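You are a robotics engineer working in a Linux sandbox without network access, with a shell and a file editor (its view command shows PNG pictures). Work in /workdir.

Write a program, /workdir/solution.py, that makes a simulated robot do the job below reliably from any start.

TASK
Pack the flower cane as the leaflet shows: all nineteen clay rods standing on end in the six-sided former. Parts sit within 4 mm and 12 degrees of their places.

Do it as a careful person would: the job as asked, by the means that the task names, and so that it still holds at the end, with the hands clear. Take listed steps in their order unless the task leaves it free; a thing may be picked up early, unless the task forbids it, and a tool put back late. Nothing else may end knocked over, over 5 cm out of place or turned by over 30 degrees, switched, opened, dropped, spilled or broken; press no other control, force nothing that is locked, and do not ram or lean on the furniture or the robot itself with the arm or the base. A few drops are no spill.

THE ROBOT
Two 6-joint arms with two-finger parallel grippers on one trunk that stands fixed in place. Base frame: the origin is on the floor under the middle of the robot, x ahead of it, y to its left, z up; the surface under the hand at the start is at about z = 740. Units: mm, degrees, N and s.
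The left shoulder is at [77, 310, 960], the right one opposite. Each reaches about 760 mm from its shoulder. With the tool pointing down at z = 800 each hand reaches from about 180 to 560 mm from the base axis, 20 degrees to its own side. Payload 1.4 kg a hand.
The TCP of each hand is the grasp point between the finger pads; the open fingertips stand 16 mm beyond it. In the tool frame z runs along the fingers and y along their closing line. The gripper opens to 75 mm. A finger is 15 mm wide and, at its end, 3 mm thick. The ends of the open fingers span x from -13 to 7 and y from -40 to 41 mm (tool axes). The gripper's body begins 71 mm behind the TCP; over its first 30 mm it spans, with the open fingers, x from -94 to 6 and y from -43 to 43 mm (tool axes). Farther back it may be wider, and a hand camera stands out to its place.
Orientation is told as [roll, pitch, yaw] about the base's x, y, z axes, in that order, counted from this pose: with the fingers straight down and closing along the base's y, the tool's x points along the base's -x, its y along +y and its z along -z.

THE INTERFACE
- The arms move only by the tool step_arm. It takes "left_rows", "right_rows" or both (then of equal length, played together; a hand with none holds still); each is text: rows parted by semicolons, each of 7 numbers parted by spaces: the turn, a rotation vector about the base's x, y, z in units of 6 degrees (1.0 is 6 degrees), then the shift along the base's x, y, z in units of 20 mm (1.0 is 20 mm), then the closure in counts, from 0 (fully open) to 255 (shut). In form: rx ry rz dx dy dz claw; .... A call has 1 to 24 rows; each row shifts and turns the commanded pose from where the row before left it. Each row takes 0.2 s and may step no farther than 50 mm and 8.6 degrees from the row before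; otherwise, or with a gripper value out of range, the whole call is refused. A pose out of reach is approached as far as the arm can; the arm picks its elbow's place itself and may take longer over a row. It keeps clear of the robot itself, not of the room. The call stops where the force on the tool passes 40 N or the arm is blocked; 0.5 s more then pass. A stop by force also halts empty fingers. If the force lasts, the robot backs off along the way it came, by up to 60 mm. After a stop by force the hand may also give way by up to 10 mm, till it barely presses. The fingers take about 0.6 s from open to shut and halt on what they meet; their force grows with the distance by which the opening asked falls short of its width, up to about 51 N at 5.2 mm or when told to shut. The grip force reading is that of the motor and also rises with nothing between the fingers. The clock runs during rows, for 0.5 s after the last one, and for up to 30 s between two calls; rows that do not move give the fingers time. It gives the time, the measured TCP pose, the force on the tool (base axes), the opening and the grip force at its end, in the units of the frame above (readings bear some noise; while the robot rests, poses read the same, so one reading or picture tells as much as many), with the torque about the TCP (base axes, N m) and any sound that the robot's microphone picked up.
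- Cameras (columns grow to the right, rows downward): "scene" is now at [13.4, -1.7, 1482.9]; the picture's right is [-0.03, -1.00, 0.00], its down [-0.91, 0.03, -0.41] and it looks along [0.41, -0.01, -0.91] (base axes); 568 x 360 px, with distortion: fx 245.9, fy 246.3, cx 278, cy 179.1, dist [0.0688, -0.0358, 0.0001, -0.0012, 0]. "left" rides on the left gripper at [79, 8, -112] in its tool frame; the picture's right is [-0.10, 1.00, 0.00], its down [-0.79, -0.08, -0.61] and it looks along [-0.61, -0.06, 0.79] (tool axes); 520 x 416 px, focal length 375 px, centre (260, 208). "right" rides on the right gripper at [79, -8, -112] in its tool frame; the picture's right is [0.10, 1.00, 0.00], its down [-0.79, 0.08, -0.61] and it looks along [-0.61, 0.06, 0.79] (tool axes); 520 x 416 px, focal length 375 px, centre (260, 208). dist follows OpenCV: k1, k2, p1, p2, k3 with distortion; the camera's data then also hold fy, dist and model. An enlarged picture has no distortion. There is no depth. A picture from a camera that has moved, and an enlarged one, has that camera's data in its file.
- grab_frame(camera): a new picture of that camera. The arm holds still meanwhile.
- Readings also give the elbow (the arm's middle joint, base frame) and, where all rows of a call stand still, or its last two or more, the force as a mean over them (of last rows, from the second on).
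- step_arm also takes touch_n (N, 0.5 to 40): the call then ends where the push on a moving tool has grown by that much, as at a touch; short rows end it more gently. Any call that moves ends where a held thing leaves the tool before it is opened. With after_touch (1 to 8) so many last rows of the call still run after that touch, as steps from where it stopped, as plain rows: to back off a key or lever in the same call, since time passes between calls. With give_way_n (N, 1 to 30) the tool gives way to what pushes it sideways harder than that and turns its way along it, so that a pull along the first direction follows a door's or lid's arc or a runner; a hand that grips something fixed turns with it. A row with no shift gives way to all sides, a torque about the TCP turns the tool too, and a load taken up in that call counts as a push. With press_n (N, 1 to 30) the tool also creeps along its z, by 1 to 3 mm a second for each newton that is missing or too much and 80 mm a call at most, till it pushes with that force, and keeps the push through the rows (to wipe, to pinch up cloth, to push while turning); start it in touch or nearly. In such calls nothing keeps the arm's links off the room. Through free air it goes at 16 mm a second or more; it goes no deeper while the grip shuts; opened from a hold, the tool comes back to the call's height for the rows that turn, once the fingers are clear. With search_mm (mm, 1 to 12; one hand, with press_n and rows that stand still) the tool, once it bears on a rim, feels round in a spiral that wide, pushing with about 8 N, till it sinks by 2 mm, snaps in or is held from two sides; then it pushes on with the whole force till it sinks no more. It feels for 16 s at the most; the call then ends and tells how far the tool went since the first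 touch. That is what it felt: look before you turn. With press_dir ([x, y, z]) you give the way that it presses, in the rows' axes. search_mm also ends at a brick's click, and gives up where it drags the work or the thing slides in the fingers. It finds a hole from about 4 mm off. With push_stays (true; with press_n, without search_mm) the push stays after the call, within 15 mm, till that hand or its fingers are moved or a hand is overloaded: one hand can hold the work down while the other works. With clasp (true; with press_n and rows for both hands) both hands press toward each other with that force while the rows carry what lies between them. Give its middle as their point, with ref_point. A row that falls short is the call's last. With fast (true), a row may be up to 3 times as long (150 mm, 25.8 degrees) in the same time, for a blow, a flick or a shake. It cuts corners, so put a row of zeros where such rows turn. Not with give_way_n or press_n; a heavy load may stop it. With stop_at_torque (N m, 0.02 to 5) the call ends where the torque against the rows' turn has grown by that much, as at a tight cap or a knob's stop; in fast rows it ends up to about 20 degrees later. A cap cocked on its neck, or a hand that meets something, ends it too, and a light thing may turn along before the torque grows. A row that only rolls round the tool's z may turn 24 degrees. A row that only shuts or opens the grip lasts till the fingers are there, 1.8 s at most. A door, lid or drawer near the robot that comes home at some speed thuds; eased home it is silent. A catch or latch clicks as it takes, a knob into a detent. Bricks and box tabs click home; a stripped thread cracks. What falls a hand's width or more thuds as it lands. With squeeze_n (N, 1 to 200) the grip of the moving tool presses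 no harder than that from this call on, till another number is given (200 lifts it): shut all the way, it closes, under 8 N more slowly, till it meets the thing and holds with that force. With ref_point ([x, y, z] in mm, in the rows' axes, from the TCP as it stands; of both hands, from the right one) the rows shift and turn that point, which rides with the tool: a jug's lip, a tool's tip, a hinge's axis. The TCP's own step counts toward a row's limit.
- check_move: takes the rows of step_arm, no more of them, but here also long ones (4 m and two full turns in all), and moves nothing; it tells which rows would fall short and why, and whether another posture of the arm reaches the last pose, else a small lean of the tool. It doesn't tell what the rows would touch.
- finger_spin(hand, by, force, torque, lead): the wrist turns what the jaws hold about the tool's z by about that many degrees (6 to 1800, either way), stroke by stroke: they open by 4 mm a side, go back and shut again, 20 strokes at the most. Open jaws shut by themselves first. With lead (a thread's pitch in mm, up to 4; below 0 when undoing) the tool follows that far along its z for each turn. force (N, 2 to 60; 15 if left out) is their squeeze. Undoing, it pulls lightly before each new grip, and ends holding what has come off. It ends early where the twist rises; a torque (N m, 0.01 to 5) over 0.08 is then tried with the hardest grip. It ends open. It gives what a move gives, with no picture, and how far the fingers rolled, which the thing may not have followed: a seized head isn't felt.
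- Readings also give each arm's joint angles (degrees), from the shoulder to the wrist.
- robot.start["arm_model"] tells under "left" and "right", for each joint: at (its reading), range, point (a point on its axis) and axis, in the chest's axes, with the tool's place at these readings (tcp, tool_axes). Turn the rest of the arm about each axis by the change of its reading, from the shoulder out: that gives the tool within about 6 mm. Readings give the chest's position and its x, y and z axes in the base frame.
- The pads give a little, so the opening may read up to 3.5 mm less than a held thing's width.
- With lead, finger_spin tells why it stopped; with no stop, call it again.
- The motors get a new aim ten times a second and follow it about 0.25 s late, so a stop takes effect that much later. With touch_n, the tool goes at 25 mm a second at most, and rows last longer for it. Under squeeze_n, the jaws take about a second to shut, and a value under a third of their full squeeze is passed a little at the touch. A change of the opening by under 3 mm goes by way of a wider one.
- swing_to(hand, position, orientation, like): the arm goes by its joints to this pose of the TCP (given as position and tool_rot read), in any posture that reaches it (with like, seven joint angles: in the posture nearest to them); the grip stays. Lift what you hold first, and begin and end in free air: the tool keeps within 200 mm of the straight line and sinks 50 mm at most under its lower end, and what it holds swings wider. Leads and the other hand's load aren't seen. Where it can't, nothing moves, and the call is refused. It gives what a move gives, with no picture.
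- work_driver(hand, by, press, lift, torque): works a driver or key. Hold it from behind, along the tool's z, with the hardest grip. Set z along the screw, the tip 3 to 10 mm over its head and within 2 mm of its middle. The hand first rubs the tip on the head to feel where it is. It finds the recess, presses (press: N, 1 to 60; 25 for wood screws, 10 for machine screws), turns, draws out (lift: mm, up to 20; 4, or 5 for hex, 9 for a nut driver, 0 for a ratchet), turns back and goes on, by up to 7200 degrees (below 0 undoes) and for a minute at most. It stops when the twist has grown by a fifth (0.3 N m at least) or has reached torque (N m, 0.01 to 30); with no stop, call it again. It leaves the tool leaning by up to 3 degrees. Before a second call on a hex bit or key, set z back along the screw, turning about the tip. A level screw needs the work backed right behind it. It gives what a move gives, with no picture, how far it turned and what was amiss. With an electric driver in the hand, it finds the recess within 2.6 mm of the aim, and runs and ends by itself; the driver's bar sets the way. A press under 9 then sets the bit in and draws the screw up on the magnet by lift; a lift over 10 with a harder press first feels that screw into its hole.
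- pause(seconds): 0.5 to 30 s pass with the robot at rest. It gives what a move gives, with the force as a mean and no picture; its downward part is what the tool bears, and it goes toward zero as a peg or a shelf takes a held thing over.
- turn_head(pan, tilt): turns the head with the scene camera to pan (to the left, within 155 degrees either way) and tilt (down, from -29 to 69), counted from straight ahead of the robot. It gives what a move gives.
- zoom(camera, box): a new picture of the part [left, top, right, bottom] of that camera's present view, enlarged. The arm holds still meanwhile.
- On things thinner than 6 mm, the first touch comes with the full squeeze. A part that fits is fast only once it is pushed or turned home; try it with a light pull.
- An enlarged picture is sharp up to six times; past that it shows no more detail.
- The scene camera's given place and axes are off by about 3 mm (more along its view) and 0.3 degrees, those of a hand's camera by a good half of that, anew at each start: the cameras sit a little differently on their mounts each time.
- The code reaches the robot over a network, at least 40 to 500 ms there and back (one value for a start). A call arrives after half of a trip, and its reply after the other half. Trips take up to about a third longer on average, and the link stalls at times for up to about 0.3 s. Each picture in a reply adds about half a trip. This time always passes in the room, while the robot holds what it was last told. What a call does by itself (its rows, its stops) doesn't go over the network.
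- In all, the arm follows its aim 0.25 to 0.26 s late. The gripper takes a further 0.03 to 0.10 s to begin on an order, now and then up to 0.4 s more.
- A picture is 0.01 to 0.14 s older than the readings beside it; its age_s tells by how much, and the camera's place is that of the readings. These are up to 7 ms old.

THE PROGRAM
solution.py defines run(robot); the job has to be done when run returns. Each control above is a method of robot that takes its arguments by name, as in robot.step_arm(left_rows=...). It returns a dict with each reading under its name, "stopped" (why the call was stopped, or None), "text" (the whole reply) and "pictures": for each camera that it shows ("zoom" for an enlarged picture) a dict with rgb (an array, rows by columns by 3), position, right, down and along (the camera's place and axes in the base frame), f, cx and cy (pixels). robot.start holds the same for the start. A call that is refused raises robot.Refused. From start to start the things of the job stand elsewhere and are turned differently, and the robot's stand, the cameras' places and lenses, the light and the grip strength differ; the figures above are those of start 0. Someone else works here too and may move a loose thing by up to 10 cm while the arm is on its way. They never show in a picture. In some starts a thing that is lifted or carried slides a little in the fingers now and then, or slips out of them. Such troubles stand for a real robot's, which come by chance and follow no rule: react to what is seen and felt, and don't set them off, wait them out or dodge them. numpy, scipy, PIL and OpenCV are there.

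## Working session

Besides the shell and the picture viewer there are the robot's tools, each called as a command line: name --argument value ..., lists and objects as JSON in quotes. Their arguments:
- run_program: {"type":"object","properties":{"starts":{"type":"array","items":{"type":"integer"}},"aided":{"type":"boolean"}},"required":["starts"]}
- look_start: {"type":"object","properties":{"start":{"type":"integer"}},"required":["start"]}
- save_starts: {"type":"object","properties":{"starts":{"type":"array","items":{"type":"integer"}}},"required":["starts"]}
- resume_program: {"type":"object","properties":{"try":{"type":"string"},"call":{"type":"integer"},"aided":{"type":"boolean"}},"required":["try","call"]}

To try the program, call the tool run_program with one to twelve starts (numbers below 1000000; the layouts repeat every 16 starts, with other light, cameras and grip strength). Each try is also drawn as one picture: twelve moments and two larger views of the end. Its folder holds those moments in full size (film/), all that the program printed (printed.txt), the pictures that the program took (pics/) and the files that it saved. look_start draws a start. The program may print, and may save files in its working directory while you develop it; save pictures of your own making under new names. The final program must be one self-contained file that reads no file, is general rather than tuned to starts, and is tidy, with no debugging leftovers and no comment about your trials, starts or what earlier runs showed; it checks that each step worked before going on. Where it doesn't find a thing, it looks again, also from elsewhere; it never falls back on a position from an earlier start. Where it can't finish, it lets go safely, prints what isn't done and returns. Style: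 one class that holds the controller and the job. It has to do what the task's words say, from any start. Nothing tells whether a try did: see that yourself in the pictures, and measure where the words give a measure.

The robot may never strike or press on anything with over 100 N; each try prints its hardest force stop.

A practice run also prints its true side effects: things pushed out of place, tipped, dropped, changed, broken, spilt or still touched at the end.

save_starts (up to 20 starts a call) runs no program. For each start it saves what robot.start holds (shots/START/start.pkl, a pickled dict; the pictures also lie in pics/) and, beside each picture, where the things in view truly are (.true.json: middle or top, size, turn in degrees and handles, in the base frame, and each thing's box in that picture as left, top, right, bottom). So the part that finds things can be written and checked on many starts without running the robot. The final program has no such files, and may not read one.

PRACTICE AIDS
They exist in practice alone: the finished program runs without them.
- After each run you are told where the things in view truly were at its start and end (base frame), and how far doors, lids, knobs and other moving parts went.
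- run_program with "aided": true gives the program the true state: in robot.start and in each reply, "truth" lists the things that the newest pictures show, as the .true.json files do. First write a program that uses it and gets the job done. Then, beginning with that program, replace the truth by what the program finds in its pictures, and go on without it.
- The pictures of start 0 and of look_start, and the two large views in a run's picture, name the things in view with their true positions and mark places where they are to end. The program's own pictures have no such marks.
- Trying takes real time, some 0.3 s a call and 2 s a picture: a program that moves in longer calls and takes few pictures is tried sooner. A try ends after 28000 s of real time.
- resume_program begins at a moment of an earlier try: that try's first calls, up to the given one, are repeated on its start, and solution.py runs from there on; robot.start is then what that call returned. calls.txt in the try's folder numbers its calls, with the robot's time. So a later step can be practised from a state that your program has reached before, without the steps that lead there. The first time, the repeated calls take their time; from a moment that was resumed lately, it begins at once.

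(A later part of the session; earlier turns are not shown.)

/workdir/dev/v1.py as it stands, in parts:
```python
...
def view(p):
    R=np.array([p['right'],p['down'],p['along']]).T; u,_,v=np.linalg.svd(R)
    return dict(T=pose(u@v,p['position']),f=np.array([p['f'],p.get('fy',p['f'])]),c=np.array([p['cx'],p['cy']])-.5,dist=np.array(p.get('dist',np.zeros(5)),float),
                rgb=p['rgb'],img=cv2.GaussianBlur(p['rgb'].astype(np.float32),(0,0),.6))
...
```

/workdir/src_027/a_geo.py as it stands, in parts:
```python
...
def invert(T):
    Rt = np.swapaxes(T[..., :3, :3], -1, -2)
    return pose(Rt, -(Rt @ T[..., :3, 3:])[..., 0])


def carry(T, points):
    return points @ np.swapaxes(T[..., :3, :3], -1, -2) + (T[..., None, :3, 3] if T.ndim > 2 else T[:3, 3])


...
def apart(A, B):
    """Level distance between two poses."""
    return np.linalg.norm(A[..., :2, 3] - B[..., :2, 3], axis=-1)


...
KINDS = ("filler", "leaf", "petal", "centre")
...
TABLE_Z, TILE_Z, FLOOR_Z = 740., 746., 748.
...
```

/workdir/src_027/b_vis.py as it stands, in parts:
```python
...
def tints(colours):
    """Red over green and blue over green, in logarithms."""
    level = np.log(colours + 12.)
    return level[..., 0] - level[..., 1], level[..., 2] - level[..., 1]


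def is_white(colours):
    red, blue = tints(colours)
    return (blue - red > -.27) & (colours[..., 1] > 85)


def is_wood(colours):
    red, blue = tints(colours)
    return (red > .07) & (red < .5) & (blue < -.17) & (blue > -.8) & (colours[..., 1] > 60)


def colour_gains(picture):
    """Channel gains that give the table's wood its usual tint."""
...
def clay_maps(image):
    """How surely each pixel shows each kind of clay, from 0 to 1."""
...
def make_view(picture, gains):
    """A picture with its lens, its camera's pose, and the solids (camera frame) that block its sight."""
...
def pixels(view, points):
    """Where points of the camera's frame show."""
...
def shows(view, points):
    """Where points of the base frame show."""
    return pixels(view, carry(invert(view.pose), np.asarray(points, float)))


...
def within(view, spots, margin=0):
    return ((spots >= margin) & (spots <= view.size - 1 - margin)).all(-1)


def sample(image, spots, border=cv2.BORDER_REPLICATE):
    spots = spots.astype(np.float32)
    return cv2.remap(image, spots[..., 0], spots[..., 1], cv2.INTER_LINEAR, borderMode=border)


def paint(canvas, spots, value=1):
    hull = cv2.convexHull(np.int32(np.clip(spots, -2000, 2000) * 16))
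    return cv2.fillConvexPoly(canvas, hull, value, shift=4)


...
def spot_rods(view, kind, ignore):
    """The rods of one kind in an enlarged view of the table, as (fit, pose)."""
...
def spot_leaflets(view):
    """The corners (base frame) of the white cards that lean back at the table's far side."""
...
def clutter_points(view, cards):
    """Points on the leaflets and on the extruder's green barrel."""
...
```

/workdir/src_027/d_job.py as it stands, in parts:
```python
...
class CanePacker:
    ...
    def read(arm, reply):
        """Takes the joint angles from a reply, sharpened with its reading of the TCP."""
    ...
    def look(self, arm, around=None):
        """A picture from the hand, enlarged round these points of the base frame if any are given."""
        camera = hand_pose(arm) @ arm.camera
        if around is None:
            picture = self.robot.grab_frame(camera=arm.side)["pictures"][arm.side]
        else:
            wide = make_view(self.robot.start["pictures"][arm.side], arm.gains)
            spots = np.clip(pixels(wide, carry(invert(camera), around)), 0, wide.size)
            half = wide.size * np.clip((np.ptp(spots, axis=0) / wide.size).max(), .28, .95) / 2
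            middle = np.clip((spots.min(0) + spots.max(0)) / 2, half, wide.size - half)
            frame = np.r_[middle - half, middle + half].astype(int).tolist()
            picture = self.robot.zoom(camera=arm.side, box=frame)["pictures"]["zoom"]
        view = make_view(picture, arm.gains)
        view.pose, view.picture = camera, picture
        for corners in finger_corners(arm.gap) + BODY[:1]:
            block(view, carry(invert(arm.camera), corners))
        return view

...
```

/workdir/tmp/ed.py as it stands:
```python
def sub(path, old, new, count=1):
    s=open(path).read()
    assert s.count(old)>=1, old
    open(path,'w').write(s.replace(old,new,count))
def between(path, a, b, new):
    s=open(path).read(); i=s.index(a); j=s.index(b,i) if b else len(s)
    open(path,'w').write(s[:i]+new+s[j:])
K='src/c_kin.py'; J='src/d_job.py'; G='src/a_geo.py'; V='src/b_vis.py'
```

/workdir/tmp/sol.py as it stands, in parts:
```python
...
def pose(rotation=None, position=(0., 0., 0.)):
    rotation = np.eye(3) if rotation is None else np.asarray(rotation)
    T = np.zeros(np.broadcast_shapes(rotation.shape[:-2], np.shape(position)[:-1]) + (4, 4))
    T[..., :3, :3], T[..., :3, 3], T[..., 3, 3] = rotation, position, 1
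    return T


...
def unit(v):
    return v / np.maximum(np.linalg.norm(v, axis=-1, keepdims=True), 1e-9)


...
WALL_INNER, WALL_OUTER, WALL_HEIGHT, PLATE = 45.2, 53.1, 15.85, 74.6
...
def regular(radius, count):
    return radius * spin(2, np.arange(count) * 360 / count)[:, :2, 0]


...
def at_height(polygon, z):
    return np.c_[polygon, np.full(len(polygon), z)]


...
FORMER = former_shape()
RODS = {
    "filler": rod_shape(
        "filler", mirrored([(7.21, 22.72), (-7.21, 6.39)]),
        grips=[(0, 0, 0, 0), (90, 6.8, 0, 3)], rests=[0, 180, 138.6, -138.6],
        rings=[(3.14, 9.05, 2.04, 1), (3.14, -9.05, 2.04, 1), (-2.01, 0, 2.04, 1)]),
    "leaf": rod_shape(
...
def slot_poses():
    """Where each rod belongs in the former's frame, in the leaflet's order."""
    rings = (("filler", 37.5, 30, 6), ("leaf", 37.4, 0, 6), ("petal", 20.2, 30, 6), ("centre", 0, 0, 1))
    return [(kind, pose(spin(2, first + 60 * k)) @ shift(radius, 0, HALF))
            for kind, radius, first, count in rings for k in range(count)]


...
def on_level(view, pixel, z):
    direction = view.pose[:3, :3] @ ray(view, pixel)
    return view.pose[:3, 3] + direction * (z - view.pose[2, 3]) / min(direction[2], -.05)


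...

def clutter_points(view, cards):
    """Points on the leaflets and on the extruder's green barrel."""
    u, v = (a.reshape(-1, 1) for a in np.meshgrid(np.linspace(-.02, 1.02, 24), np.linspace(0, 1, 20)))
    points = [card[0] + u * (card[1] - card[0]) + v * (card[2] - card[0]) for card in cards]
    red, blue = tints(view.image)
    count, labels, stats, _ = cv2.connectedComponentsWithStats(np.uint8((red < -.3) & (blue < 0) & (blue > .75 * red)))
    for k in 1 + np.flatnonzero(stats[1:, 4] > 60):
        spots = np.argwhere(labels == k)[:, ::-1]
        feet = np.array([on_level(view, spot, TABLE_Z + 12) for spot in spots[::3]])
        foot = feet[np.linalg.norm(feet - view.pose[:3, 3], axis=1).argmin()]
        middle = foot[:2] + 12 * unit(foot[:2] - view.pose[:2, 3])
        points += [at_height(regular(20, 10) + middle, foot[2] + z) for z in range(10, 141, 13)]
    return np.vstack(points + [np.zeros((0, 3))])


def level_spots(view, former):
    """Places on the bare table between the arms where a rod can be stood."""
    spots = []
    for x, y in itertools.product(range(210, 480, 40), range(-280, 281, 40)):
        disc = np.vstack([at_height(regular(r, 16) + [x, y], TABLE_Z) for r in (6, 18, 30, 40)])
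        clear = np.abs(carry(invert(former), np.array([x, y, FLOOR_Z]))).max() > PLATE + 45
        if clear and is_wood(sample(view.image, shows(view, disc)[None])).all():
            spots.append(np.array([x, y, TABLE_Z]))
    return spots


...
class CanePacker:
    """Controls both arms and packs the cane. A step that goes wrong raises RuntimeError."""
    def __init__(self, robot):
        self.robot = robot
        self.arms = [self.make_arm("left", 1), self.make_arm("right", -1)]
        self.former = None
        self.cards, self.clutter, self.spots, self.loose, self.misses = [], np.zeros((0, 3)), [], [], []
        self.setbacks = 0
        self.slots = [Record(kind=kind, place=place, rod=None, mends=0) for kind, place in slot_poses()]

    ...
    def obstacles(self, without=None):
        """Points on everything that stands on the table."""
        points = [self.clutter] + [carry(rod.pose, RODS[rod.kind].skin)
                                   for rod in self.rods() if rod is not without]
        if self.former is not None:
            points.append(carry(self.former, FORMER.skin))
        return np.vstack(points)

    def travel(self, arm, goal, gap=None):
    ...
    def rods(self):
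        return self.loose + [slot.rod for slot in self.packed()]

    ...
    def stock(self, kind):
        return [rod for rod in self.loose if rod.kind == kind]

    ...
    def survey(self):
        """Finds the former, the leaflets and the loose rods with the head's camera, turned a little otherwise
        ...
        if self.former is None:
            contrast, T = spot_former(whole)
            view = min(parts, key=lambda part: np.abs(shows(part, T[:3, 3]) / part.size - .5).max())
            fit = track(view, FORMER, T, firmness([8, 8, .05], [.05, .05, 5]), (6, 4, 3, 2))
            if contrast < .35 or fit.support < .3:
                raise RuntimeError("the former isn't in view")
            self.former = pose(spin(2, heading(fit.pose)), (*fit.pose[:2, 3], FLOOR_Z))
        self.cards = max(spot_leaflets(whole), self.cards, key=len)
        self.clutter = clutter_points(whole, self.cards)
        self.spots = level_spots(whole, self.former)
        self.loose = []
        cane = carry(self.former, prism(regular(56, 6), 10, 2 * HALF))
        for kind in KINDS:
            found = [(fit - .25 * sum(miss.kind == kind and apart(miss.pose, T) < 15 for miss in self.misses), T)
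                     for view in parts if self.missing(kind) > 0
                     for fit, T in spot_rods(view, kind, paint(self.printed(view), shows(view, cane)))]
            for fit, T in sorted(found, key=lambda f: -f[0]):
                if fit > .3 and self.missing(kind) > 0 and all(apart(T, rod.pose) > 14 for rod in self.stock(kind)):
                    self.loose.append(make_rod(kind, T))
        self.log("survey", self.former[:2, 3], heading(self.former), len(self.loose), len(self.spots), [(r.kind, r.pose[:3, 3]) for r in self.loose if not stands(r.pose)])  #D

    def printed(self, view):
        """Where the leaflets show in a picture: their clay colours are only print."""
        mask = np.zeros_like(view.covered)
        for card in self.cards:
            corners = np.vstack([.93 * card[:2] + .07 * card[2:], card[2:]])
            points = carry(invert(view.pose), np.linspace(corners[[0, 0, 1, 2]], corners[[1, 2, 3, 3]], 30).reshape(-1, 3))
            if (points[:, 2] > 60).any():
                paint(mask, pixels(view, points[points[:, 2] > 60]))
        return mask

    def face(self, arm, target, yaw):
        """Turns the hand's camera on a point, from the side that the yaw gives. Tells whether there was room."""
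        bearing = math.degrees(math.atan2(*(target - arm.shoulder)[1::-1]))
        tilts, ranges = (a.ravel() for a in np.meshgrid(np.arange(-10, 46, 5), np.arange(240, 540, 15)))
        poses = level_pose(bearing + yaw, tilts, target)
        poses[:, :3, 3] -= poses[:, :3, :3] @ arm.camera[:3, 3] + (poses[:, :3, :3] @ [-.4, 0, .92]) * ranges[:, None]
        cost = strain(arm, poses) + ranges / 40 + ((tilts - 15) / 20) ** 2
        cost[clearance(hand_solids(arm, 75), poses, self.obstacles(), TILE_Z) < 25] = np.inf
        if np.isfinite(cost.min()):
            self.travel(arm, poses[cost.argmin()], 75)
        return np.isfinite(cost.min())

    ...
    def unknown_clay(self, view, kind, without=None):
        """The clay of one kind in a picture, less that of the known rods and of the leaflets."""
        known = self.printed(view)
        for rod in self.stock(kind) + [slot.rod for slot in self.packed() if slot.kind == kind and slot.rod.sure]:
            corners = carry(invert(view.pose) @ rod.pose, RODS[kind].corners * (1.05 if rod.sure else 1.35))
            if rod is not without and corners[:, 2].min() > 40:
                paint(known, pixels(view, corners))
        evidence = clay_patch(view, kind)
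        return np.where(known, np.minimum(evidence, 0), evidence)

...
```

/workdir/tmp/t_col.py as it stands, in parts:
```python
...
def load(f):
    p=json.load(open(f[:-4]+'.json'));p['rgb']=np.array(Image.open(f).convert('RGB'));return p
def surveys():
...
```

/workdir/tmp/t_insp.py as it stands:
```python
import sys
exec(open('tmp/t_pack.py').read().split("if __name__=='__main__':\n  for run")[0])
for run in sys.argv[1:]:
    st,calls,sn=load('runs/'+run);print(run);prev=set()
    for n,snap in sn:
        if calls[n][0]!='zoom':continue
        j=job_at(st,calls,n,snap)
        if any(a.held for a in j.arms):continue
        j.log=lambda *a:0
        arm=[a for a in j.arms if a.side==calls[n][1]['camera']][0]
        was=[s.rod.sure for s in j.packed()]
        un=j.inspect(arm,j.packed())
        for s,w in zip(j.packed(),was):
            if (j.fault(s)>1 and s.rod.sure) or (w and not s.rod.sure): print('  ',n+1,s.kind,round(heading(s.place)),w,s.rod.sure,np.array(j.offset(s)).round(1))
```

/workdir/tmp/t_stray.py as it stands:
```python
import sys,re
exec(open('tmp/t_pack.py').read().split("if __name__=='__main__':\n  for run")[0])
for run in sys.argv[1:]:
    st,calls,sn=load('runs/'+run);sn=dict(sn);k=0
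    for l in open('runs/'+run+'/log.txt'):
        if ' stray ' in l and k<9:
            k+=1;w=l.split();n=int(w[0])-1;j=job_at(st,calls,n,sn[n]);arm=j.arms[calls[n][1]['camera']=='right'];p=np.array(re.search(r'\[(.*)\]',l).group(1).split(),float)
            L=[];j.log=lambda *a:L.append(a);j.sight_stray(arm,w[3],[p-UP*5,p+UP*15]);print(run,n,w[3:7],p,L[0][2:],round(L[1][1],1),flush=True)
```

```bash
cd /workdir && grep -n -B7 -A3 -E "TROUBLE" runs/027_start235/log.txt | cut -c1-210; echo ------; grep -n -B6 -A4 -E "TROUBLE" runs/027_start236/log.txt | cut -c1-230
```

```text
485-430 1070    other filler -150 0.89 78 [ 0.38 -0.19  0.    0.    0.    0.04] dz 0.5
486-430 1070    other leaf 120 0.96 66 [ 0.11 -0.84  0.    0.    0.   -0.67] dz -0.1
487-430 1070 plan petal 90 right [334.78 115.3  763.  ] cost 2.8 width 19.3 play 15 True tilt 0
488-430 1070   travel 1 6.7 [22.73 30.  ]
489-432 1083   travel 1 2.6 [30.   18.61]
490-435 1094   fits petal []
491-435 1094   askew 0.13 12 17 [330.62 130.29 767.04]
492:435 1094 TROUBLE the petal rod isn't where it was
493-436 1099   travel 1 14.0 [30. 30.]
494-446 1110 survey [ 465.86 -148.33] 0.25 6 26 [('petal', array([400.72, 101.4 , 755.97])), ('centre', array([480.97, 238.81, 749.66]))]
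495-446 1110   travel 1 14.0 [30. 30.]
--
640-561 1402   former 1 19 0.78 829 [-0.06  0.14  0.03  0.05 -0.02 -0.03]
641-561 1402   placed petal -90 0.68 55 [ 0.92 -0.59  0.    0.    0.    0.6 ] dz 0.5
642-561 1402    other petal -30 0.68 59 [ 1.42 -0.8   0.    0.    0.   -1.36] dz 1.0
643-561 1402 plan petal -150 right [380.61 123.68 750.38] cost 1.4 width 18.8 play 15 True tilt 25
644-561 1402   travel 2 2.0 [27.73  8.29]
645-563 1410   fits petal []
646-563 1410   askew 0.15 16 35 [387.95 110.88 755.  ]
647:563 1410 TROUBLE the petal rod isn't where it was
648-564 1416   travel 1 14.0 [30. 30.]
649-574 1426 survey [ 465.86 -148.33] 0.25 2 26 [('petal', array([400.74, 102.  , 755.97])), ('centre', array([479.51, 238.86, 749.66]))]
650-574 1426   travel 1 14.0 [30. 30.]
------
31-43 95 STOP stopped in row 10 (right hand): the held thing left the tool; the commanded pose is now the measured one [-0.39 -1.11 -0.32  0.35  0.06 -0.38] [0.2, 0.1, 0.3] .8]
32-right joints allow a turn about the tool's z of: [100.0, -130.0]
33-chest position: [0.1, 0.1, 959.9]
34-chest axes: [[1.0, 0.0, 0.0], [0.0, 1.0, 0.0], [0.0, 0.0, 1.0]]
35-head pan, tilt: [-0.1, 57.0]
36-stopped in row 10 (right hand): the held thing left the tool; the commanded pose is now the measured one
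37:44 96 TROUBLE the right arm stopped: stopped in row 10 (right hand): the held thing left the tool; the commanded pose is now the measured one
38-45 99   travel 1 14.0 [30. 30.]
39-54 104 survey [463.13 -97.28] -0.13 19 27 [('leaf', array([ 358.52, -426.  ,  746.15]))]
40-54 104 plan filler 30 right [ 455.55 -293.89  763.  ] cost 4.2 width 14.4 play 15 True tilt 0
41-54 104   travel 1 2.0 [30.   17.68]
--
148-143 301 STOP stopped in row 10 (right hand): the held thing left the tool; the commanded pose is now the measured one [ 0.38  0.49 -0.91  0.52  0.27  0.66] [-0.9, 0.3, 1.2] 46.0]
149-right joints allow a turn about the tool's z of: [90.0, -140.0]
150-chest position: [0.1, 0.1, 959.9]
151-chest axes: [[1.0, 0.0, 0.0], [0.0, 1.0, 0.0], [0.0, 0.0, 1.0]]
152-head pan, tilt: [5.9, 55.1]
153-stopped in row 10 (right hand): the held thing left the tool; the commanded pose is now the measured one
154:144 302 TROUBLE the right arm stopped: stopped in row 10 (right hand): the held thing left the tool; the commanded pose is now the measured one
155-145 304   travel 1 14.0 [30. 30.]
156-155 312 survey [463.13 -97.28] -0.13 16 27 [('filler', array([ 434.04, -190.91,  753.21])), ('leaf', array([ 359.09, -426.96,  746.15]))]
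157-155 312   travel 1 14.0 [30. 30.]
158-158 326   former 1 42 0.9 409 [-0.11 -0.74  0.27 -0.23  0.07  0.06]
--
221-214 450 STOP stopped in row 9 (right hand): the held thing left the tool; the commanded pose is now the measured one [-0.39 -1.09 -0.94  1.61  0.13 -0.3 ] [-1.4, -0.2, -0.1] 04.0]
222-right joints allow a turn about the tool's z of: [20.0, -220.0]
223-chest position: [0.1, 0.1, 959.9]
224-chest axes: [[1.0, 0.0, 0.0], [0.0, 1.0, 0.0], [0.0, 0.0, 1.0]]
225-head pan, tilt: [-6.1, 59.0]
226-stopped in row 9 (right hand): the held thing left the tool; the commanded pose is now the measured one
227:215 451 TROUBLE the right arm stopped: stopped in row 9 (right hand): the held thing left the tool; the commanded pose is now the measured one
228-216 454   travel 1 14.0 [30. 30.]
229-225 459 survey [463.13 -97.28] -0.13 15 26 [('filler', array([ 434.5 , -190.68,  753.21])), ('leaf', array([ 359.39, -426.74,  746.15]))]
230-225 459   travel 1 14.0 [30. 30.]
231-228 473   former 1 36 0.88 537 [-0.19  0.16  0.06  0.16  0.04  0.16]
--
597-553 1231 STOP stopped in row 11 (right hand): the held thing left the tool; the commanded pose is now the measured one [-0.42 -0.88 -0.47  0.31  0.29 -0.29] [-0.3, -0.4, 0.4] 8.0]
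598-right joints allow a turn about the tool's z of: [20.0, -220.0]
599-chest position: [0.1, 0.1, 959.9]
600-chest axes: [[1.0, 0.0, 0.0], [0.0, 1.0, 0.0], [0.0, 0.0, 1.0]]
601-head pan, tilt: [-5.1, 54.0]
602-stopped in row 11 (right hand): the held thing left the tool; the commanded pose is now the measured one
603:554 1232 TROUBLE the right arm stopped: stopped in row 11 (right hand): the held thing left the tool; the commanded pose is now the measured one
604-555 1235   travel 1 14.0 [30. 30.]
605-565 1244 survey [463.13 -97.28] -0.13 6 27 [('petal', array([260.91,  73.61, 755.63]))]
606-565 1244   travel 1 14.0 [30. 30.]
607-568 1256   former 1 34 0.9 1057 [ 0.3   0.43 -0.08 -0.02 -0.24 -0.07]
--
652-603 1334 STOP stopped in row 10 (right hand): the held thing left the tool; the commanded pose is now the measured one [ 0.43 -0.89 -0.81  0.81  0.22  0.35] [-0.6, 0.1, -1.0] 73.9]
653-right joints allow a turn about the tool's z of: [30.0, -210.0]
654-chest position: [0.1, 0.1, 959.9]
655-chest axes: [[1.0, 0.0, 0.0], [0.0, 1.0, 0.0], [0.0, 0.0, 1.0]]
656-head pan, tilt: [4.9, 60.0]
657-stopped in row 10 (right hand): the held thing left the tool; the commanded pose is now the measured one
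658:604 1335 TROUBLE the right arm stopped: stopped in row 10 (right hand): the held thing left the tool; the commanded pose is now the measured one
659-605 1338   travel 1 14.0 [30. 30.]
660-615 1346 survey [463.13 -97.28] -0.13 5 27 [('petal', array([261.45,  73.46, 755.66]))]
661-615 1346   travel 1 14.0 [30. 30.]
662-618 1357   former 1 37 0.84 975 [ 0.29 -0.21 -0.09 -0.02 -0.12 -0.25]
--
774-714 1583 STOP stopped in row 10 (left hand): the held thing left the tool; the commanded pose is now the measured one [-23.   -14.39  13.06 -55.26  24.95 -39.72] [-2.0, 0.6, 0.1] 1223.1]
775-left joints allow a turn about the tool's z of: [170.0, -70.0]
776-chest position: [0.1, 0.1, 959.9]
777-chest axes: [[1.0, 0.0, 0.0], [0.0, 1.0, 0.0], [0.0, 0.0, 1.0]]
778-head pan, tilt: [0.0, 57.0]
779-stopped in row 10 (left hand): the held thing left the tool; the commanded pose is now the measured one
780:715 1584 TROUBLE the left arm stopped: stopped in row 10 (left hand): the held thing left the tool; the commanded pose is now the measured one
781-716 1587   travel 1 14.0 [30. 30.]
782-726 1593 survey [463.13 -97.28] -0.13 2 28 [('petal', array([293.76,  47.09, 755.93]))]
783-726 1593   travel 1 14.0 [30. 30.]
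784-729 1604   former 1 37 0.9 1139 [ 0.11  0.02 -0.29  0.1   0.04 -0.19]
```

```bash
cd /workdir && grep -n -E "plan |survey|stray|fits|TROUBLE|set down" runs/027_start235/log.txt | awk -F: '$1>480' | cut -c1-170; ls runs/027_start235/pics | grep scene
```

```text
487:430 1070 plan petal 90 right [334.78 115.3  763.  ] cost 2.8 width 19.3 play 15 True tilt 0
490:435 1094   fits petal []
492:435 1094 TROUBLE the petal rod isn't where it was
494:446 1110 survey [ 465.86 -148.33] 0.25 6 26 [('petal', array([400.72, 101.4 , 755.97])), ('centre', array([480.97, 238.81, 749.66]))]
499:452 1129   stray petal 0.6 37 14 [380.61 123.68 750.38]
501:452 1129 plan petal 90 right [331.77  58.38 763.  ] cost 2.7 width 19.3 play 15 True tilt 0
503:455 1142   fits petal [(0.75, -105)]
505:455 1142 plan petal 90 right [330.38  59.9  766.76] cost 1.3 width 19.3 play 15 True tilt 0
536:480 1204 plan petal 30 right [328.44   1.53 763.  ] cost 0.2 width 19.3 play 15 True tilt -0
538:482 1212   fits petal [(0.88, -101)]
540:482 1212 plan petal 30 right [326.93   3.08 765.32] cost 0.3 width 19.3 play 15 True tilt 0
571:507 1270 plan petal -30 right [403.15  -3.14 763.  ] cost 0.3 width 19.3 play 15 True tilt 10
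573:510 1281   fits petal [(0.78, -84)]
575:510 1281 plan petal -30 right [402.21  -1.34 764.84] cost 0.6 width 19.3 play 15 True tilt 10
601:531 1327 plan petal -90 right [406.32  54.   763.  ] cost 0.7 width 19.3 play 15 True tilt 20
603:533 1336   fits petal [(0.97, -101)]
605:533 1336 plan petal -90 right [405.46  56.   765.19] cost 0.9 width 19.3 play 15 True tilt 20
643:561 1402 plan petal -150 right [380.61 123.68 750.38] cost 1.4 width 18.8 play 15 True tilt 25
645:563 1410   fits petal []
647:563 1410 TROUBLE the petal rod isn't where it was
649:574 1426 survey [ 465.86 -148.33] 0.25 2 26 [('petal', array([400.74, 102.  , 755.97])), ('centre', array([479.51, 238.86, 749.66]))]
655:580 1445   stray petal 0.35 36 34 [ 443.55 -133.66  791.53]
671:599 1514   stray petal 0.37 38 35 [ 444.5  -134.46  790.48]
675:602 1525   stray petal 0.4 45 1 [ 443.94 -164.35  804.63]
677:602 1525 plan petal -150 right [400.74 102.   755.97] cost 7.9 width 22.1 play 15 False tilt 45
679:604 1539   fits petal [(0.44, -64)]
682:604 1539 plan petal -150 right [388.62  97.93 764.63] cost 3.4 width 19.9 play 15 True tilt 25
684:606 1544   fits petal [(0.72, -113)]
686:606 1544 plan petal -150 right [387.55  95.5  765.41] cost 1.7 width 19.9 play 15 True tilt 25
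716:632 1605   stray petal 0.36 39 34 [ 443.46 -133.59  792.28]
745:665 1712   stray petal 0.38 40 34 [ 443.46 -133.64  793.15]
757:684 1765   stray petal 0.82 91 1 [409.67 111.51 763.01]
759:684 1765 plan petal 150 right [409.67 111.51 763.01] cost 2.3 width 19.9 play 15 True tilt 25
762:688 1786   fits petal [(0.85, -99)]
764:688 1786 plan petal 150 right [409.62 113.35 765.45] cost 2.1 width 19.9 play 15 True tilt 25
800:717 1853 plan centre 0 left [479.51 238.86 749.66] cost 8.6 width 19.3 play 15 False tilt 45
803:721 1874   fits centre [(0.93, 'ly')]
805:721 1874 plan centre 0 left [480.79 240.14 748.06] cost 9.1 width 19.3 play 15 False tilt 45
811:729 1900 set down [249.95 120.   757.55] 7.0 stands True lean 4.0
815:737 1926 plan centre 0 right [255.49 118.21 757.  ] cost 0.7 width 19.3 play 15 True tilt -0
818:742 1944   fits centre [(1.0, 0)]
820:742 1944 plan centre 0 right [255.43 120.19 760.29] cost 0.2 width 19.3 play 15 True tilt 0
000_scene.json
000_scene.png
009_scene.json
009_scene.png
494_scene.json
494_scene.png
626_scene.json
626_scene.png
```

```bash
cd /workdir && python - <<'E'
exec(open('tmp/ed.py').read())
between(V,'def colour_gains(picture):','def clay_maps(image):','''def colour_gains(view):
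    """Channel gains that give the table's wood its usual tint, judged where it isn't overexposed."""
    spots = shows(view, np.stack(np.meshgrid(np.arange(230, 660, 3.), np.arange(-500, 500, 3.), [TABLE_Z]), -1)[:, :, 0])
    colours = sample(view.image, spots)[within(view, spots, 2)]
    wood = colours[is_wood(colours) & (colours[:, 1] > 90) & (colours.max(1) < 243)]
    if len(wood) < 500:
        return np.ones(3)
    red, blue = np.median(tints(wood), 1)
    return np.exp(np.clip([.17 - red, 0, -.34 - blue], -.07, .07) * [1, 1, .6])


''')
E
grep -n "colour_gains" src/*.py; sed -n '/def between/,/^$/p' tmp/ed.py; sed -n 15,36p src/b_vis.py
cat > tmp/t_col2.py <<'E'
exec(open('tmp/t_col.py').read().split("if __name__")[0])
import pickle
# hand cameras: gains at calibration, old and new
def old(picture):
    colours = cv2.blur(picture["rgb"], (3, 3)).astype(float)
    wood = colours[is_wood(colours) & (colours[..., 1] > 100)]
    if len(wood) < 3000: return np.ones(3)
    red, blue = np.median(tints(wood), 1)
    return np.exp(np.clip([.16 - red, 0, -.33 - blue], -.07, .07) * [1, 1, .6])
seen=set()
for d in sorted(glob.glob('runs/02[2347]*'),reverse=True):
    s=int(d.split('start')[1])
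    if s in seen: continue
    seen.add(s);o=''
    for side in('left','right'):
        f=sorted(glob.glob(d+'/pics/*_%s.png'%side))[1];P=load(f);v=make_view(P,np.ones(3))
        spots = shows(v, np.stack(np.meshgrid(np.arange(230, 660, 3.), np.arange(-500, 500, 3.), [TABLE_Z]), -1)[:, :, 0])
        c = sample(v.image, spots)[within(v, spots, 2)];w=c[is_wood(c)&(c[:,1]>90)]
        o+=' | %s %s n %d/%d G %d'%(old(P),colour_gains(v),(w.max(1)<243).sum(),len(w),np.median(w[:,1]))
    print(s,o)
E
python tmp/t_col2.py
```

```text
src/b_vis.py:21:def colour_gains(view):
src/d_job.py:309:        gains = colour_gains(picture)
src/d_job.py:362:        arm.gains = colour_gains(self.look(arm).picture)
def between(path, a, b, new):
    s=open(path).read(); i=s.index(a); j=s.index(b,i) if b else len(s)
    open(path,'w').write(s[:i]+new+s[j:])
K='src/c_kin.py'; J='src/d_job.py'; G='src/a_geo.py'; V='src/b_vis.py'

def is_wood(colours):
    red, blue = tints(colours)
    return (red > .07) & (red < .5) & (blue < -.17) & (blue > -.8) & (colours[..., 1] > 60)


def colour_gains(view):
    """Channel gains that give the table's wood its usual tint, judged where it isn't overexposed."""
    spots = shows(view, np.stack(np.meshgrid(np.arange(230, 660, 3.), np.arange(-500, 500, 3.), [TABLE_Z]), -1)[:, :, 0])
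    colours = sample(view.image, spots)[within(view, spots, 2)]
    wood = colours[is_wood(colours) & (colours[:, 1] > 90) & (colours.max(1) < 243)]
    if len(wood) < 500:
        return np.ones(3)
    red, blue = np.median(tints(wood), 1)
    return np.exp(np.clip([.17 - red, 0, -.34 - blue], -.07, .07) * [1, 1, .6])


def clay_maps(image):
    """How surely each pixel shows each kind of clay, from 0 to 1."""
    red, blue = tints(image)
    margins = [np.minimum(np.minimum(-red - .05, blue + .1), blue - red - .1) / .07,
               np.minimum(np.minimum(-red - .12, -blue - .3), .65 * red - blue + .05) / .1,
238  | [0.98 1.   0.99] [0.99 1.   0.99] n 9302/9302 G 121 | [1.   1.   0.98] [1.   1.   0.98] n 7680/7680 G 123
236  | [0.96 1.   1.04] [0.97 1.   1.04] n 9608/9608 G 148 | [0.99 1.   1.02] [1.   1.   1.02] n 8616/8616 G 141
235  | [0.93 1.   1.04] [0.93 1.   1.04] n 9254/9254 G 142 | [0.95 1.   1.03] [0.96 1.   1.03] n 9029/9029 G 133
232  | [0.99 1.   1.03] [1.   1.   1.03] n 9217/9217 G 130 | [0.99 1.   1.03] [1.   1.   1.03] n 8531/8531 G 140
231  | [0.99 1.   1.  ] [1.   1.   0.99] n 9288/9288 G 157 | [0.96 1.   1.01] [0.97 1.   1.  ] n 9188/9189 G 158
229  | [1.01 1.   1.02] [1.03 1.   1.02] n 8057/8057 G 133 | [0.98 1.   1.03] [0.99 1.   1.02] n 9068/9068 G 136
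225  | [0.98 1.   1.01] [1. 1. 1.] n 9216/9553 G 183 | [0.99 1.   1.02] [1.   1.   1.01] n 8713/8824 G 171
224  | [0.99 1.   1.03] [1.   1.   1.03] n 8396/8449 G 163 | [0.97 1.   1.03] [0.98 1.   1.02] n 9894/9894 G 119
222  | [0.98 1.   1.01] [0.99 1.   1.01] n 9927/9936 G 164 | [1.   1.   1.01] [1.01 1.   1.  ] n 7545/7545 G 130
220  | [0.95 1.   1.03] [0.97 1.   1.02] n 9692/9692 G 160 | [0.97 1.   1.02] [0.97 1.   1.03] n 6551/6551 G 101
219  | [0.96 1.   1.02] [0.97 1.   1.01] n 8462/8462 G 126 | [0.95 1.   1.02] [0.95 1.   1.02] n 7534/7534 G 110
218  | [0.97 1.   1.03] [0.99 1.   1.02] n 9400/9400 G 127 | [0.95 1.   1.03] [0.96 1.   1.03] n 10609/10609 G 120
216  | [0.94 1.   1.04] [0.96 1.   1.04] n 9442/9442 G 141 | [0.95 1.   1.04] [0.96 1.   1.04] n 7914/7914 G 114
213  | [0.93 1.   1.03] [0.94 1.   1.03] n 10167/10167 G 135 | [0.94 1.   1.03] [0.95 1.   1.03] n 8287/8287 G 130
209  | [0.96 1.   1.02] [0.97 1.   1.01] n 9657/9657 G 146 | [0.95 1.   1.01] [0.95 1.   1.01] n 7008/7008 G 120
208  | [0.97 1.   1.03] [0.99 1.   1.03] n 8839/8847 G 167 | [0.99 1.   1.02] [1.   1.   1.01] n 11384/11384 G 159
206  | [0.97 1.   1.04] [0.98 1.   1.03] n 10707/10707 G 150 | [0.97 1.   1.03] [0.98 1.   1.02] n 8401/8401 G 146
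204  | [0.99 1.   1.02] [1.   1.   1.01] n 8356/8356 G 141 | [0.95 1.   1.03] [0.96 1.   1.02] n 8799/9143 G 171
203  | [0.96 1.   1.03] [0.97 1.   1.02] n 8498/8498 G 135 | [0.96 1.   1.02] [0.96 1.   1.02] n 7865/7865 G 118
200  | [1.   1.   0.99] [1.   1.   0.99] n 8362/8362 G 146 | [1.01 1.   0.98] [1.02 1.   0.97] n 9586/9586 G 161
199  | [0.95 1.   1.03] [0.96 1.   1.02] n 8186/8186 G 126 | [0.94 1.   1.01] [0.95 1.   1.01] n 9586/9586 G 130
197  | [1.   1.   1.01] [1.01 1.   1.01] n 7744/7744 G 125 | [1. 1. 1.] [1.01 1.   1.  ] n 7500/7500 G 126
195  | [0.98 1.   1.01] [1. 1. 1.] n 9902/10074 G 176 | [0.97 1.   1.02] [0.98 1.   1.02] n 9712/9712 G 149
193  | [0.94 1.   1.01] [0.95 1.   1.01] n 9445/9445 G 140 | [0.97 1.   1.02] [0.97 1.   1.02] n 8242/8242 G 128
175  | [0.93 1.   1.03] [0.94 1.   1.03] n 10259/10261 G 152 | [0.95 1.   1.02] [0.95 1.   1.02] n 10111/10111 G 124
169  | [1.01 1.   1.02] [1.02 1.   1.02] n 9254/9254 G 147 | [1. 1. 1.] [1.01 1.   1.  ] n 7689/7689 G 122
166  | [0.99 1.   1.02] [1.   1.   1.01] n 8807/8811 G 175 | [0.99 1.   1.02] [1.   1.   1.02] n 9931/9931 G 153
160  | [1.01 1.   1.  ] [1.03 1.   1.  ] n 7924/7924 G 152 | [0.99 1.   1.  ] [1. 1. 1.] n 10761/10761 G 143
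```

```bash
cd /workdir && python - <<'E'
exec(open('tmp/ed.py').read())
sub(V,'[.17 - red, 0, -.34 - blue]','[.16 - red, 0, -.33 - blue]')
sub(J,'gains = colour_gains(picture)\n','gains = colour_gains(make_view(picture, np.ones(3)))\n')
sub(J,'''        arm.gains = colour_gains(self.look(arm).picture)
''','''        arm.gains = arm.gains * colour_gains(self.look(arm))
''')
sub(J,'        view.pose, view.picture = camera, picture\n','        view.pose = camera\n')
E
grep -n "\.picture\b" src/*.py tmp/t_*.py | head
cat > tmp/t_col3.py <<'E'
exec(open('tmp/t_col.py').read().split("if __name__")[0])
from multiprocessing import Pool
def printed(view,cards):
    mask = np.zeros_like(view.covered)
    for card in cards:
        corners = np.vstack([.93 * card[:2] + .07 * card[2:], card[2:]])
        points = carry(invert(view.pose), np.linspace(corners[[0, 0, 1, 2]], corners[[1, 2, 3, 3]], 30).reshape(-1, 3))
        if (points[:, 2] > 60).any(): paint(mask, pixels(view, points[points[:, 2] > 60]))
    return mask
def one(a):
    s,P,Z=a
    g=colour_gains(make_view(P,np.ones(3)));S=make_view(P,g);Z=[make_view(z,g) for z in Z];cards=spot_leaflets(S);o=''
    for kind in KINDS:
        found=sorted([f for v in Z for f in spot_rods(v,kind,printed(v,cards))],key=lambda f:-f[0]);keep=[]
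        for fit,T in found:
            if fit>.3 and all(apart(T,K)>14 for _,K in keep): keep.append((fit,T))
        n=1 if kind=='centre' else 6
        o+=' | %s %d min %.2f'%(kind[0],len(keep[:n]),keep[:n][-1][0] if keep else 0)+''.join(' X%.2f%s'%(f,T[:2,3].round().astype(int)) for f,T in keep[n:])
    cl=clutter_points(S,[])
    return '%d %s bar %s'%(s,o,cl.reshape(-1,110,3).mean(1)[:,:2].round().astype(int).tolist())
if __name__=='__main__':
    cv2.setNumThreads(1)
    with Pool(2) as p:
        for l in p.imap(one,surveys()): print(l)
E
OMP_NUM_THREADS=1 python tmp/t_col3.py
```

```text
238  | f 6 min 0.75 | l 6 min 0.81 | p 6 min 0.88 | c 1 min 0.85 bar [[516, -501], [514, -835]]
236  | f 6 min 0.66 | l 6 min 0.78 | p 6 min 0.68 | c 1 min 0.84 bar [[509, -653], [511, -972]]
235  | f 6 min 0.75 | l 6 min 0.81 | p 6 min 0.85 | c 1 min 0.87 bar [[509, -705]]
232  | f 6 min 0.76 | l 6 min 0.85 | p 6 min 0.86 | c 1 min 0.88 bar [[565, -504], [571, -831]]
231  | f 6 min 0.64 | l 6 min 0.79 | p 6 min 0.82 | c 1 min 0.73 bar [[514, -559]]
229  | f 6 min 0.71 | l 6 min 0.76 | p 6 min 0.80 | c 1 min 0.73 bar [[503, -709]]
225  | f 6 min 0.53 | l 6 min 0.71 X0.39[ 503 -608] | p 6 min 0.73 | c 1 min 0.64 bar [[502, -610]]
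224  | f 6 min 0.72 | l 6 min 0.80 | p 6 min 0.84 | c 1 min 0.75 bar [[556, -651]]
222  | f 6 min 0.75 | l 6 min 0.81 | p 6 min 0.85 | c 1 min 0.84 bar [[515, -508]]
220  | f 6 min 0.70 | l 6 min 0.81 | p 6 min 0.76 | c 1 min 0.86 bar [[507, -659]]
219  | f 6 min 0.71 | l 6 min 0.80 | p 6 min 0.84 | c 1 min 0.86 bar [[510, -707]]
218  | f 6 min 0.70 | l 6 min 0.83 | p 6 min 0.83 | c 1 min 0.74 bar [[502, -602]]
216  | f 6 min 0.73 | l 6 min 0.80 | p 6 min 0.83 | c 1 min 0.86 bar [[564, -507]]
213  | f 6 min 0.69 | l 6 min 0.75 | p 6 min 0.78 | c 1 min 0.72 bar [[518, -712]]
209  | f 6 min 0.76 | l 6 min 0.75 | p 6 min 0.84 | c 1 min 0.69 bar [[508, -603]]
208  | f 6 min 0.70 | l 6 min 0.83 | p 6 min 0.84 | c 1 min 0.79 bar [[569, -652], [575, -979]]
206  | f 6 min 0.68 | l 6 min 0.81 X0.58[ 513 -512] | p 6 min 0.85 | c 1 min 0.84 bar [[515, -510], [516, -836]]
204  | f 6 min 0.68 | l 6 min 0.78 | p 6 min 0.70 | c 1 min 0.84 bar [[503, -667]]
203  | f 6 min 0.71 | l 6 min 0.81 | p 6 min 0.84 | c 1 min 0.87 bar [[516, -707]]
200  | f 6 min 0.70 | l 6 min 0.82 | p 6 min 0.87 | c 1 min 0.84 bar [[564, -504], [566, -836]]
199  | f 6 min 0.68 | l 6 min 0.83 | p 6 min 0.85 | c 1 min 0.79 bar [[517, -550], [523, -879]]
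197  | f 6 min 0.75 | l 6 min 0.75 | p 6 min 0.79 | c 1 min 0.66 bar [[509, -714]]
195  | f 6 min 0.70 | l 6 min 0.78 | p 6 min 0.83 | c 1 min 0.78 bar [[611, -603]]
193  | f 6 min 0.66 | l 6 min 0.80 | p 6 min 0.82 | c 1 min 0.76 bar [[512, -614]]
175  | f 6 min 0.72 | l 6 min 0.75 | p 6 min 0.82 | c 1 min 0.85 bar [[503, -605]]
169  | f 6 min 0.78 | l 6 min 0.70 | p 6 min 0.83 | c 1 min 0.67 bar [[515, -701]]
166  | f 6 min 0.69 | l 6 min 0.80 | p 6 min 0.82 | c 1 min 0.72 bar [[507, -712]]
160  | f 6 min 0.71 | l 6 min 0.73 | p 6 min 0.78 | c 1 min 0.67 bar [[564, -661]]
171  | f 6 min 0.71 | l 6 min 0.71 | p 6 min 0.77 | c 1 min 0.86 bar [[511, -711]]
164  | f 6 min 0.67 | l 6 min 0.80 | p 6 min 0.83 | c 1 min 0.77 bar [[551, -562], [557, -879]]
162  | f 6 min 0.54 | l 6 min 0.79 | p 6 min 0.80 | c 1 min 0.74 bar [[513, -662]]
101  | f 6 min 0.68 | l 6 min 0.79 | p 6 min 0.79 | c 1 min 0.74 bar [[517, -728]]
170  | f 6 min 0.75 | l 6 min 0.84 | p 6 min 0.86 | c 1 min 0.80 bar [[508, -609], [514, -935]]
173  | f 6 min 0.75 | l 6 min 0.79 | p 6 min 0.84 | c 1 min 0.75 bar [[559, -660]]
161  | f 6 min 0.64 | l 6 min 0.79 | p 6 min 0.81 | c 1 min 0.75 bar [[511, -605]]
147  | f 6 min 0.70 | l 6 min 0.78 | p 6 min 0.83 | c 1 min 0.79 bar [[610, -613]]
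136  | f 6 min 0.77 | l 6 min 0.78 | p 6 min 0.83 | c 1 min 0.86 bar [[570, -512]]
124  | f 6 min 0.67 | l 6 min 0.80 | p 6 min 0.72 | c 1 min 0.84 bar [[508, -649]]
110  | f 6 min 0.78 | l 6 min 0.79 | p 6 min 0.83 | c 1 min 0.87 bar [[509, -499], [511, -825]]
103  | f 6 min 0.66 | l 6 min 0.79 | p 6 min 0.83 | c 1 min 0.73 bar [[513, -555]]
```

```bash
cd /workdir && python - <<'E'
exec(open('tmp/ed.py').read())
between(V,'def clutter_points(view, cards):','def level_spots(view, former):','''def card_points(card):
    """Points all over a leaflet, but for its foot."""
    u, v = (a.reshape(-1, 1) for a in np.meshgrid(np.linspace(-.02, 1.02, 24), np.linspace(.06, 1, 20)))
    return card[0] + u * (card[1] - card[0]) + v * (card[2] - card[0])


def spot_barrels(view, former):
    """Points round each of the extruder's green parts, which are taken to stand as tall as its barrel."""
    red, blue = tints(view.image)
    _, labels, stats, _ = cv2.connectedComponentsWithStats(np.uint8((red < -.3) & (blue < 0) & (blue > .75 * red)))
    barrels = []
    for k in 1 + np.flatnonzero(stats[1:, 4] > 60):
        spots = np.argwhere(labels == k)[:, ::-1]
        feet = np.array([on_level(view, spot, TABLE_Z + 12) for spot in spots[::3]])
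        foot = feet[np.linalg.norm(feet - view.pose[:3, 3], axis=1).argmin()]
        middle = foot[:2] + 12 * unit(foot[:2] - view.pose[:2, 3])
        if np.linalg.norm(middle - former[:2, 3]) > 1.5 * PLATE:
            barrels.append(np.vstack([at_height(regular(20, 10) + middle, foot[2] + z) for z in range(0, 141, 14)]))
    return barrels


''')
sub(J,"self.cards, self.clutter, self.spots, self.loose, self.misses = [], np.zeros((0, 3)), [], [], []","self.cards, self.clutter, self.spots, self.loose, self.misses = [], [], [], [], []")
sub(J,'''        points = [self.clutter] + [carry(rod.pose, RODS[rod.kind].skin)
                                   for rod in self.rods() if rod is not without]
        if self.former is not None:
            points.append(carry(self.former, FORMER.skin))
        return np.vstack(points)
''','''        rods = [carry(rod.pose, RODS[rod.kind].skin) for rod in self.rods() if rod is not without]
        former = np.zeros((0, 3)) if self.former is None else carry(self.former, FORMER.skin)
        return np.vstack([*self.clutter, *rods, former])
''')
sub(J,"self.clutter = clutter_points(whole, self.cards)","self.clutter = [card_points(card) for card in self.cards] + spot_barrels(whole, self.former)")
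between(J,'    def printed(self, view):','    def face(self, arm, target, yaw):','''    def decoys(self, view):
        """Where things show in a picture that have the colours of clay but aren't: the leaflets and the extruder."""
        mask = np.zeros_like(view.covered)
        for thing in self.clutter:
            points = carry(invert(view.pose), thing)
            if (points[:, 2] > 60).any():
                paint(mask, pixels(view, points[points[:, 2] > 60]))
        return mask

''')
s=open(J).read().replace('self.printed(view)','self.decoys(view)').replace("less that of the known rods and of the leaflets.","less that of the known rods and of the decoys.");open(J,'w').write(s)
E
grep -n "printed\|clutter" src/*.py tmp/t_plan.py tmp/t_lie.py tmp/t_room.py tmp/t_stray.py tmp/t_insp.py
cat > tmp/t_surv.py <<'E'
import sys,glob,json,os
os.environ['OMP_NUM_THREADS']='1'
exec(open('tmp/sol.py').read().split('import pickle, time')[0])
from PIL import Image
from multiprocessing import Pool
np.set_printoptions(precision=2,suppress=True,linewidth=190)
def load(f):
    p=json.load(open(f[:-4]+'.json'));p['rgb']=np.array(Image.open(f).convert('RGB'));return p
def todo():
    for d in sorted(glob.glob('runs/02[3-9]*')+glob.glob('runs/03*'),reverse=True):
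        for f in sorted(glob.glob(d+'/pics/*_scene.png'))[1:]:
            n=int(os.path.basename(f).split('_')[0])
            if all(os.path.exists(d+'/pics/%03d_zoom.png'%(n+k)) for k in range(1,7)): yield d,n
def one(a):
    d,n=a;P=load(d+'/pics/%03d_scene.png'%n);Z=[load(d+'/pics/%03d_zoom.png'%(n+k)) for k in range(1,7)]
    job=CanePacker.__new__(CanePacker);job.former=None;job.cards=[];job.misses=[];job.loose=[];job.setbacks=0
    job.slots=[Record(kind=k,place=p,rod=None,mends=0) for k,p in slot_poses()]
    it=iter(Z)
    job.robot=Record(turn_head=lambda **k:0,grab_frame=lambda **k:{'pictures':{'scene':P}},zoom=lambda **k:{'pictures':{'zoom':next(it)}})
    job.withdraw=lambda:0;job.log=lambda *a:0
    try: job.survey()
    except RuntimeError as e: return '%s %d %s'%(d,n,e)
    near=[r.kind for r in job.loose if r.pose[1,3]<-490 and r.pose[0,3]>450]
    return '%s %d loose %d %s cards %d bars %s %s'%(d[5:],n,len(job.loose),''.join(str(len(job.stock(k))) for k in KINDS),len(job.cards),[p.mean(0)[:2].round().astype(int).tolist() for p in job.clutter[len(job.cards):]],near or '')
if __name__=='__main__':
    cv2.setNumThreads(1)
    with Pool(2) as p:
        for l in p.imap(one,list(todo())): print(l)
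E
python build.py 19 tmp/sol.py && python tmp/t_surv.py > tmp/surv.txt; wc -l tmp/surv.txt; grep 027_ tmp/surv.txt; echo; awk '$2<15 && $4!=19' tmp/surv.txt; echo; grep -E "leaf|filler|petal|centre|former|bars \[\] " tmp/surv.txt; echo; grep -oE "\[[0-9]+, -?[0-9]+\]" tmp/surv.txt | tr -d '[],' | awk '$2>-480'
```

```text
src/a_geo.py:179:    (middle, radius, +1 if bright inside) are printed on both ends. A grip is (closing direction, x, y,
src/d_job.py:46:        self.cards, self.clutter, self.spots, self.loose, self.misses = [], [], [], [], []
src/d_job.py:208:        return np.vstack([*self.clutter, *rods, former])
src/d_job.py:322:        self.clutter = [card_points(card) for card in self.cards] + spot_barrels(whole, self.former)
src/d_job.py:338:        for thing in self.clutter:
172 tmp/surv.txt
027_start238 7 loose 19 6661 cards 2 bars [[516, -501], [514, -835]] 
027_start236 9 loose 19 6661 cards 2 bars [[509, -653], [511, -972]] 
027_start236 62 loose 19 6661 cards 2 bars [[504, -648]] 
027_start236 180 loose 16 3661 cards 2 bars [[509, -654]] 
027_start236 257 loose 15 2661 cards 2 bars [[507, -652]] 
027_start236 615 loose 6 0051 cards 2 bars [[506, -654]] 
027_start236 666 loose 5 0041 cards 2 bars [[511, -650], [509, -970]] 
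027_start236 780 loose 2 0011 cards 2 bars [[505, -651]] 
027_start235 9 loose 19 6661 cards 2 bars [[509, -705]] 
027_start235 494 loose 6 0051 cards 2 bars [[507, -701]] 
027_start235 626 loose 2 0011 cards 2 bars [[508, -700], [524, -1023]] 
027_start232 8 loose 19 6661 cards 2 bars [[565, -504], [571, -831]] 
027_start231 7 loose 19 6661 cards 2 bars [[514, -559]] 
027_start229 9 loose 19 6661 cards 2 bars [[503, -709]] 
027_start225 7 loose 19 6661 cards 2 bars [[502, -610]] 
027_start225 316 loose 12 0561 cards 1 bars [[483, -641]] 
027_start225 333 loose 13 0661 cards 2 bars [] ['leaf']
027_start225 350 loose 12 0561 cards 2 bars [[456, -675]] 
027_start224 8 loose 19 6661 cards 2 bars [[556, -651]] 


027_start225 333 loose 13 0661 cards 2 bars [] ['leaf']
runs/024_start222 250 the former isn't in view
runs/024_start222 644 the former isn't in view
runs/024_start222 751 the former isn't in view
runs/024_start213 203 the former isn't in view
runs/024_start213 234 the former isn't in view
runs/024_start213 398 the former isn't in view
runs/024_start213 538 the former isn't in view
runs/024_start213 588 the former isn't in view
runs/024_start213 751 the former isn't in view
runs/024_start213 811 the former isn't in view
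runs/024_start213 883 the former isn't in view
runs/023_start206 444 the former isn't in view
```

```bash
cd /workdir && awk '$7!=2' tmp/surv.txt | grep -v former; cat > tmp/t_a.py <<'E'
exec(open('tmp/t_surv.py').read().split('def todo')[0])
ims=[]
for n in(7,316,333,350):
    P=load('runs/027_start225/pics/%03d_scene.png'%n);g=colour_gains(make_view(P,np.ones(3)));v=make_view(P,g);r,b=tints(v.image)
    im=np.uint8(v.image).copy();m=im.copy();m[is_white(v.image)]=(255,0,255);m[(r<-.3)&(b<0)]=(0,0,255);m[(r<-.3)&(b<0)&(b>.75*r)]=(255,0,0)
    for c in spot_leaflets(v): cv2.polylines(m,[np.int32(shows(v,c[[0,1,3,2]]))],True,(0,255,0))
    cnt,lab,st,mid=cv2.connectedComponentsWithStats(np.uint8((r<-.3)&(b<0)))
    print(n,g,[(st[k,4],mid[k].round(),np.median(b[lab==k]/r[lab==k]).round(2)) for k in range(1,cnt) if st[k,4]>40])
    ims.append(cv2.resize(np.hstack([im[50:260,150:],m[50:260,150:]]),None,fx=1.6,fy=1.6,interpolation=cv2.INTER_NEAREST))
cv2.imwrite('tmp/a.png',np.vstack(ims)[...,::-1])
E
python tmp/t_a.py
```

```text
027_start225 316 loose 12 0561 cards 1 bars [[483, -641]] 
7 [0.97 1.   1.03] [(np.int32(133), array([447., 174.]), np.float32(0.7)), (np.int32(57), array([528., 179.]), np.float32(0.41)), (np.int32(49), array([412., 212.]), np.float32(1.3))]
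316 [0.97 1.   1.03] [(np.int32(170), array([483., 203.]), np.float32(0.69)), (np.int32(62), array([558., 212.]), np.float32(0.44)), (np.int32(62), array([430., 235.]), np.float32(1.27))]
333 [0.97 1.   1.03] [(np.int32(45), array([499., 150.]), np.float32(0.41)), (np.int32(135), array([446., 157.]), np.float32(0.77)), (np.int32(42), array([394., 191.]), np.float32(1.37))]
350 [0.97 1.   1.03] [(np.int32(46), array([502., 176.]), np.float32(0.4)), (np.int32(148), array([452., 184.]), np.float32(0.7)), (np.int32(45), array([397., 215.]), np.float32(1.36))]
```

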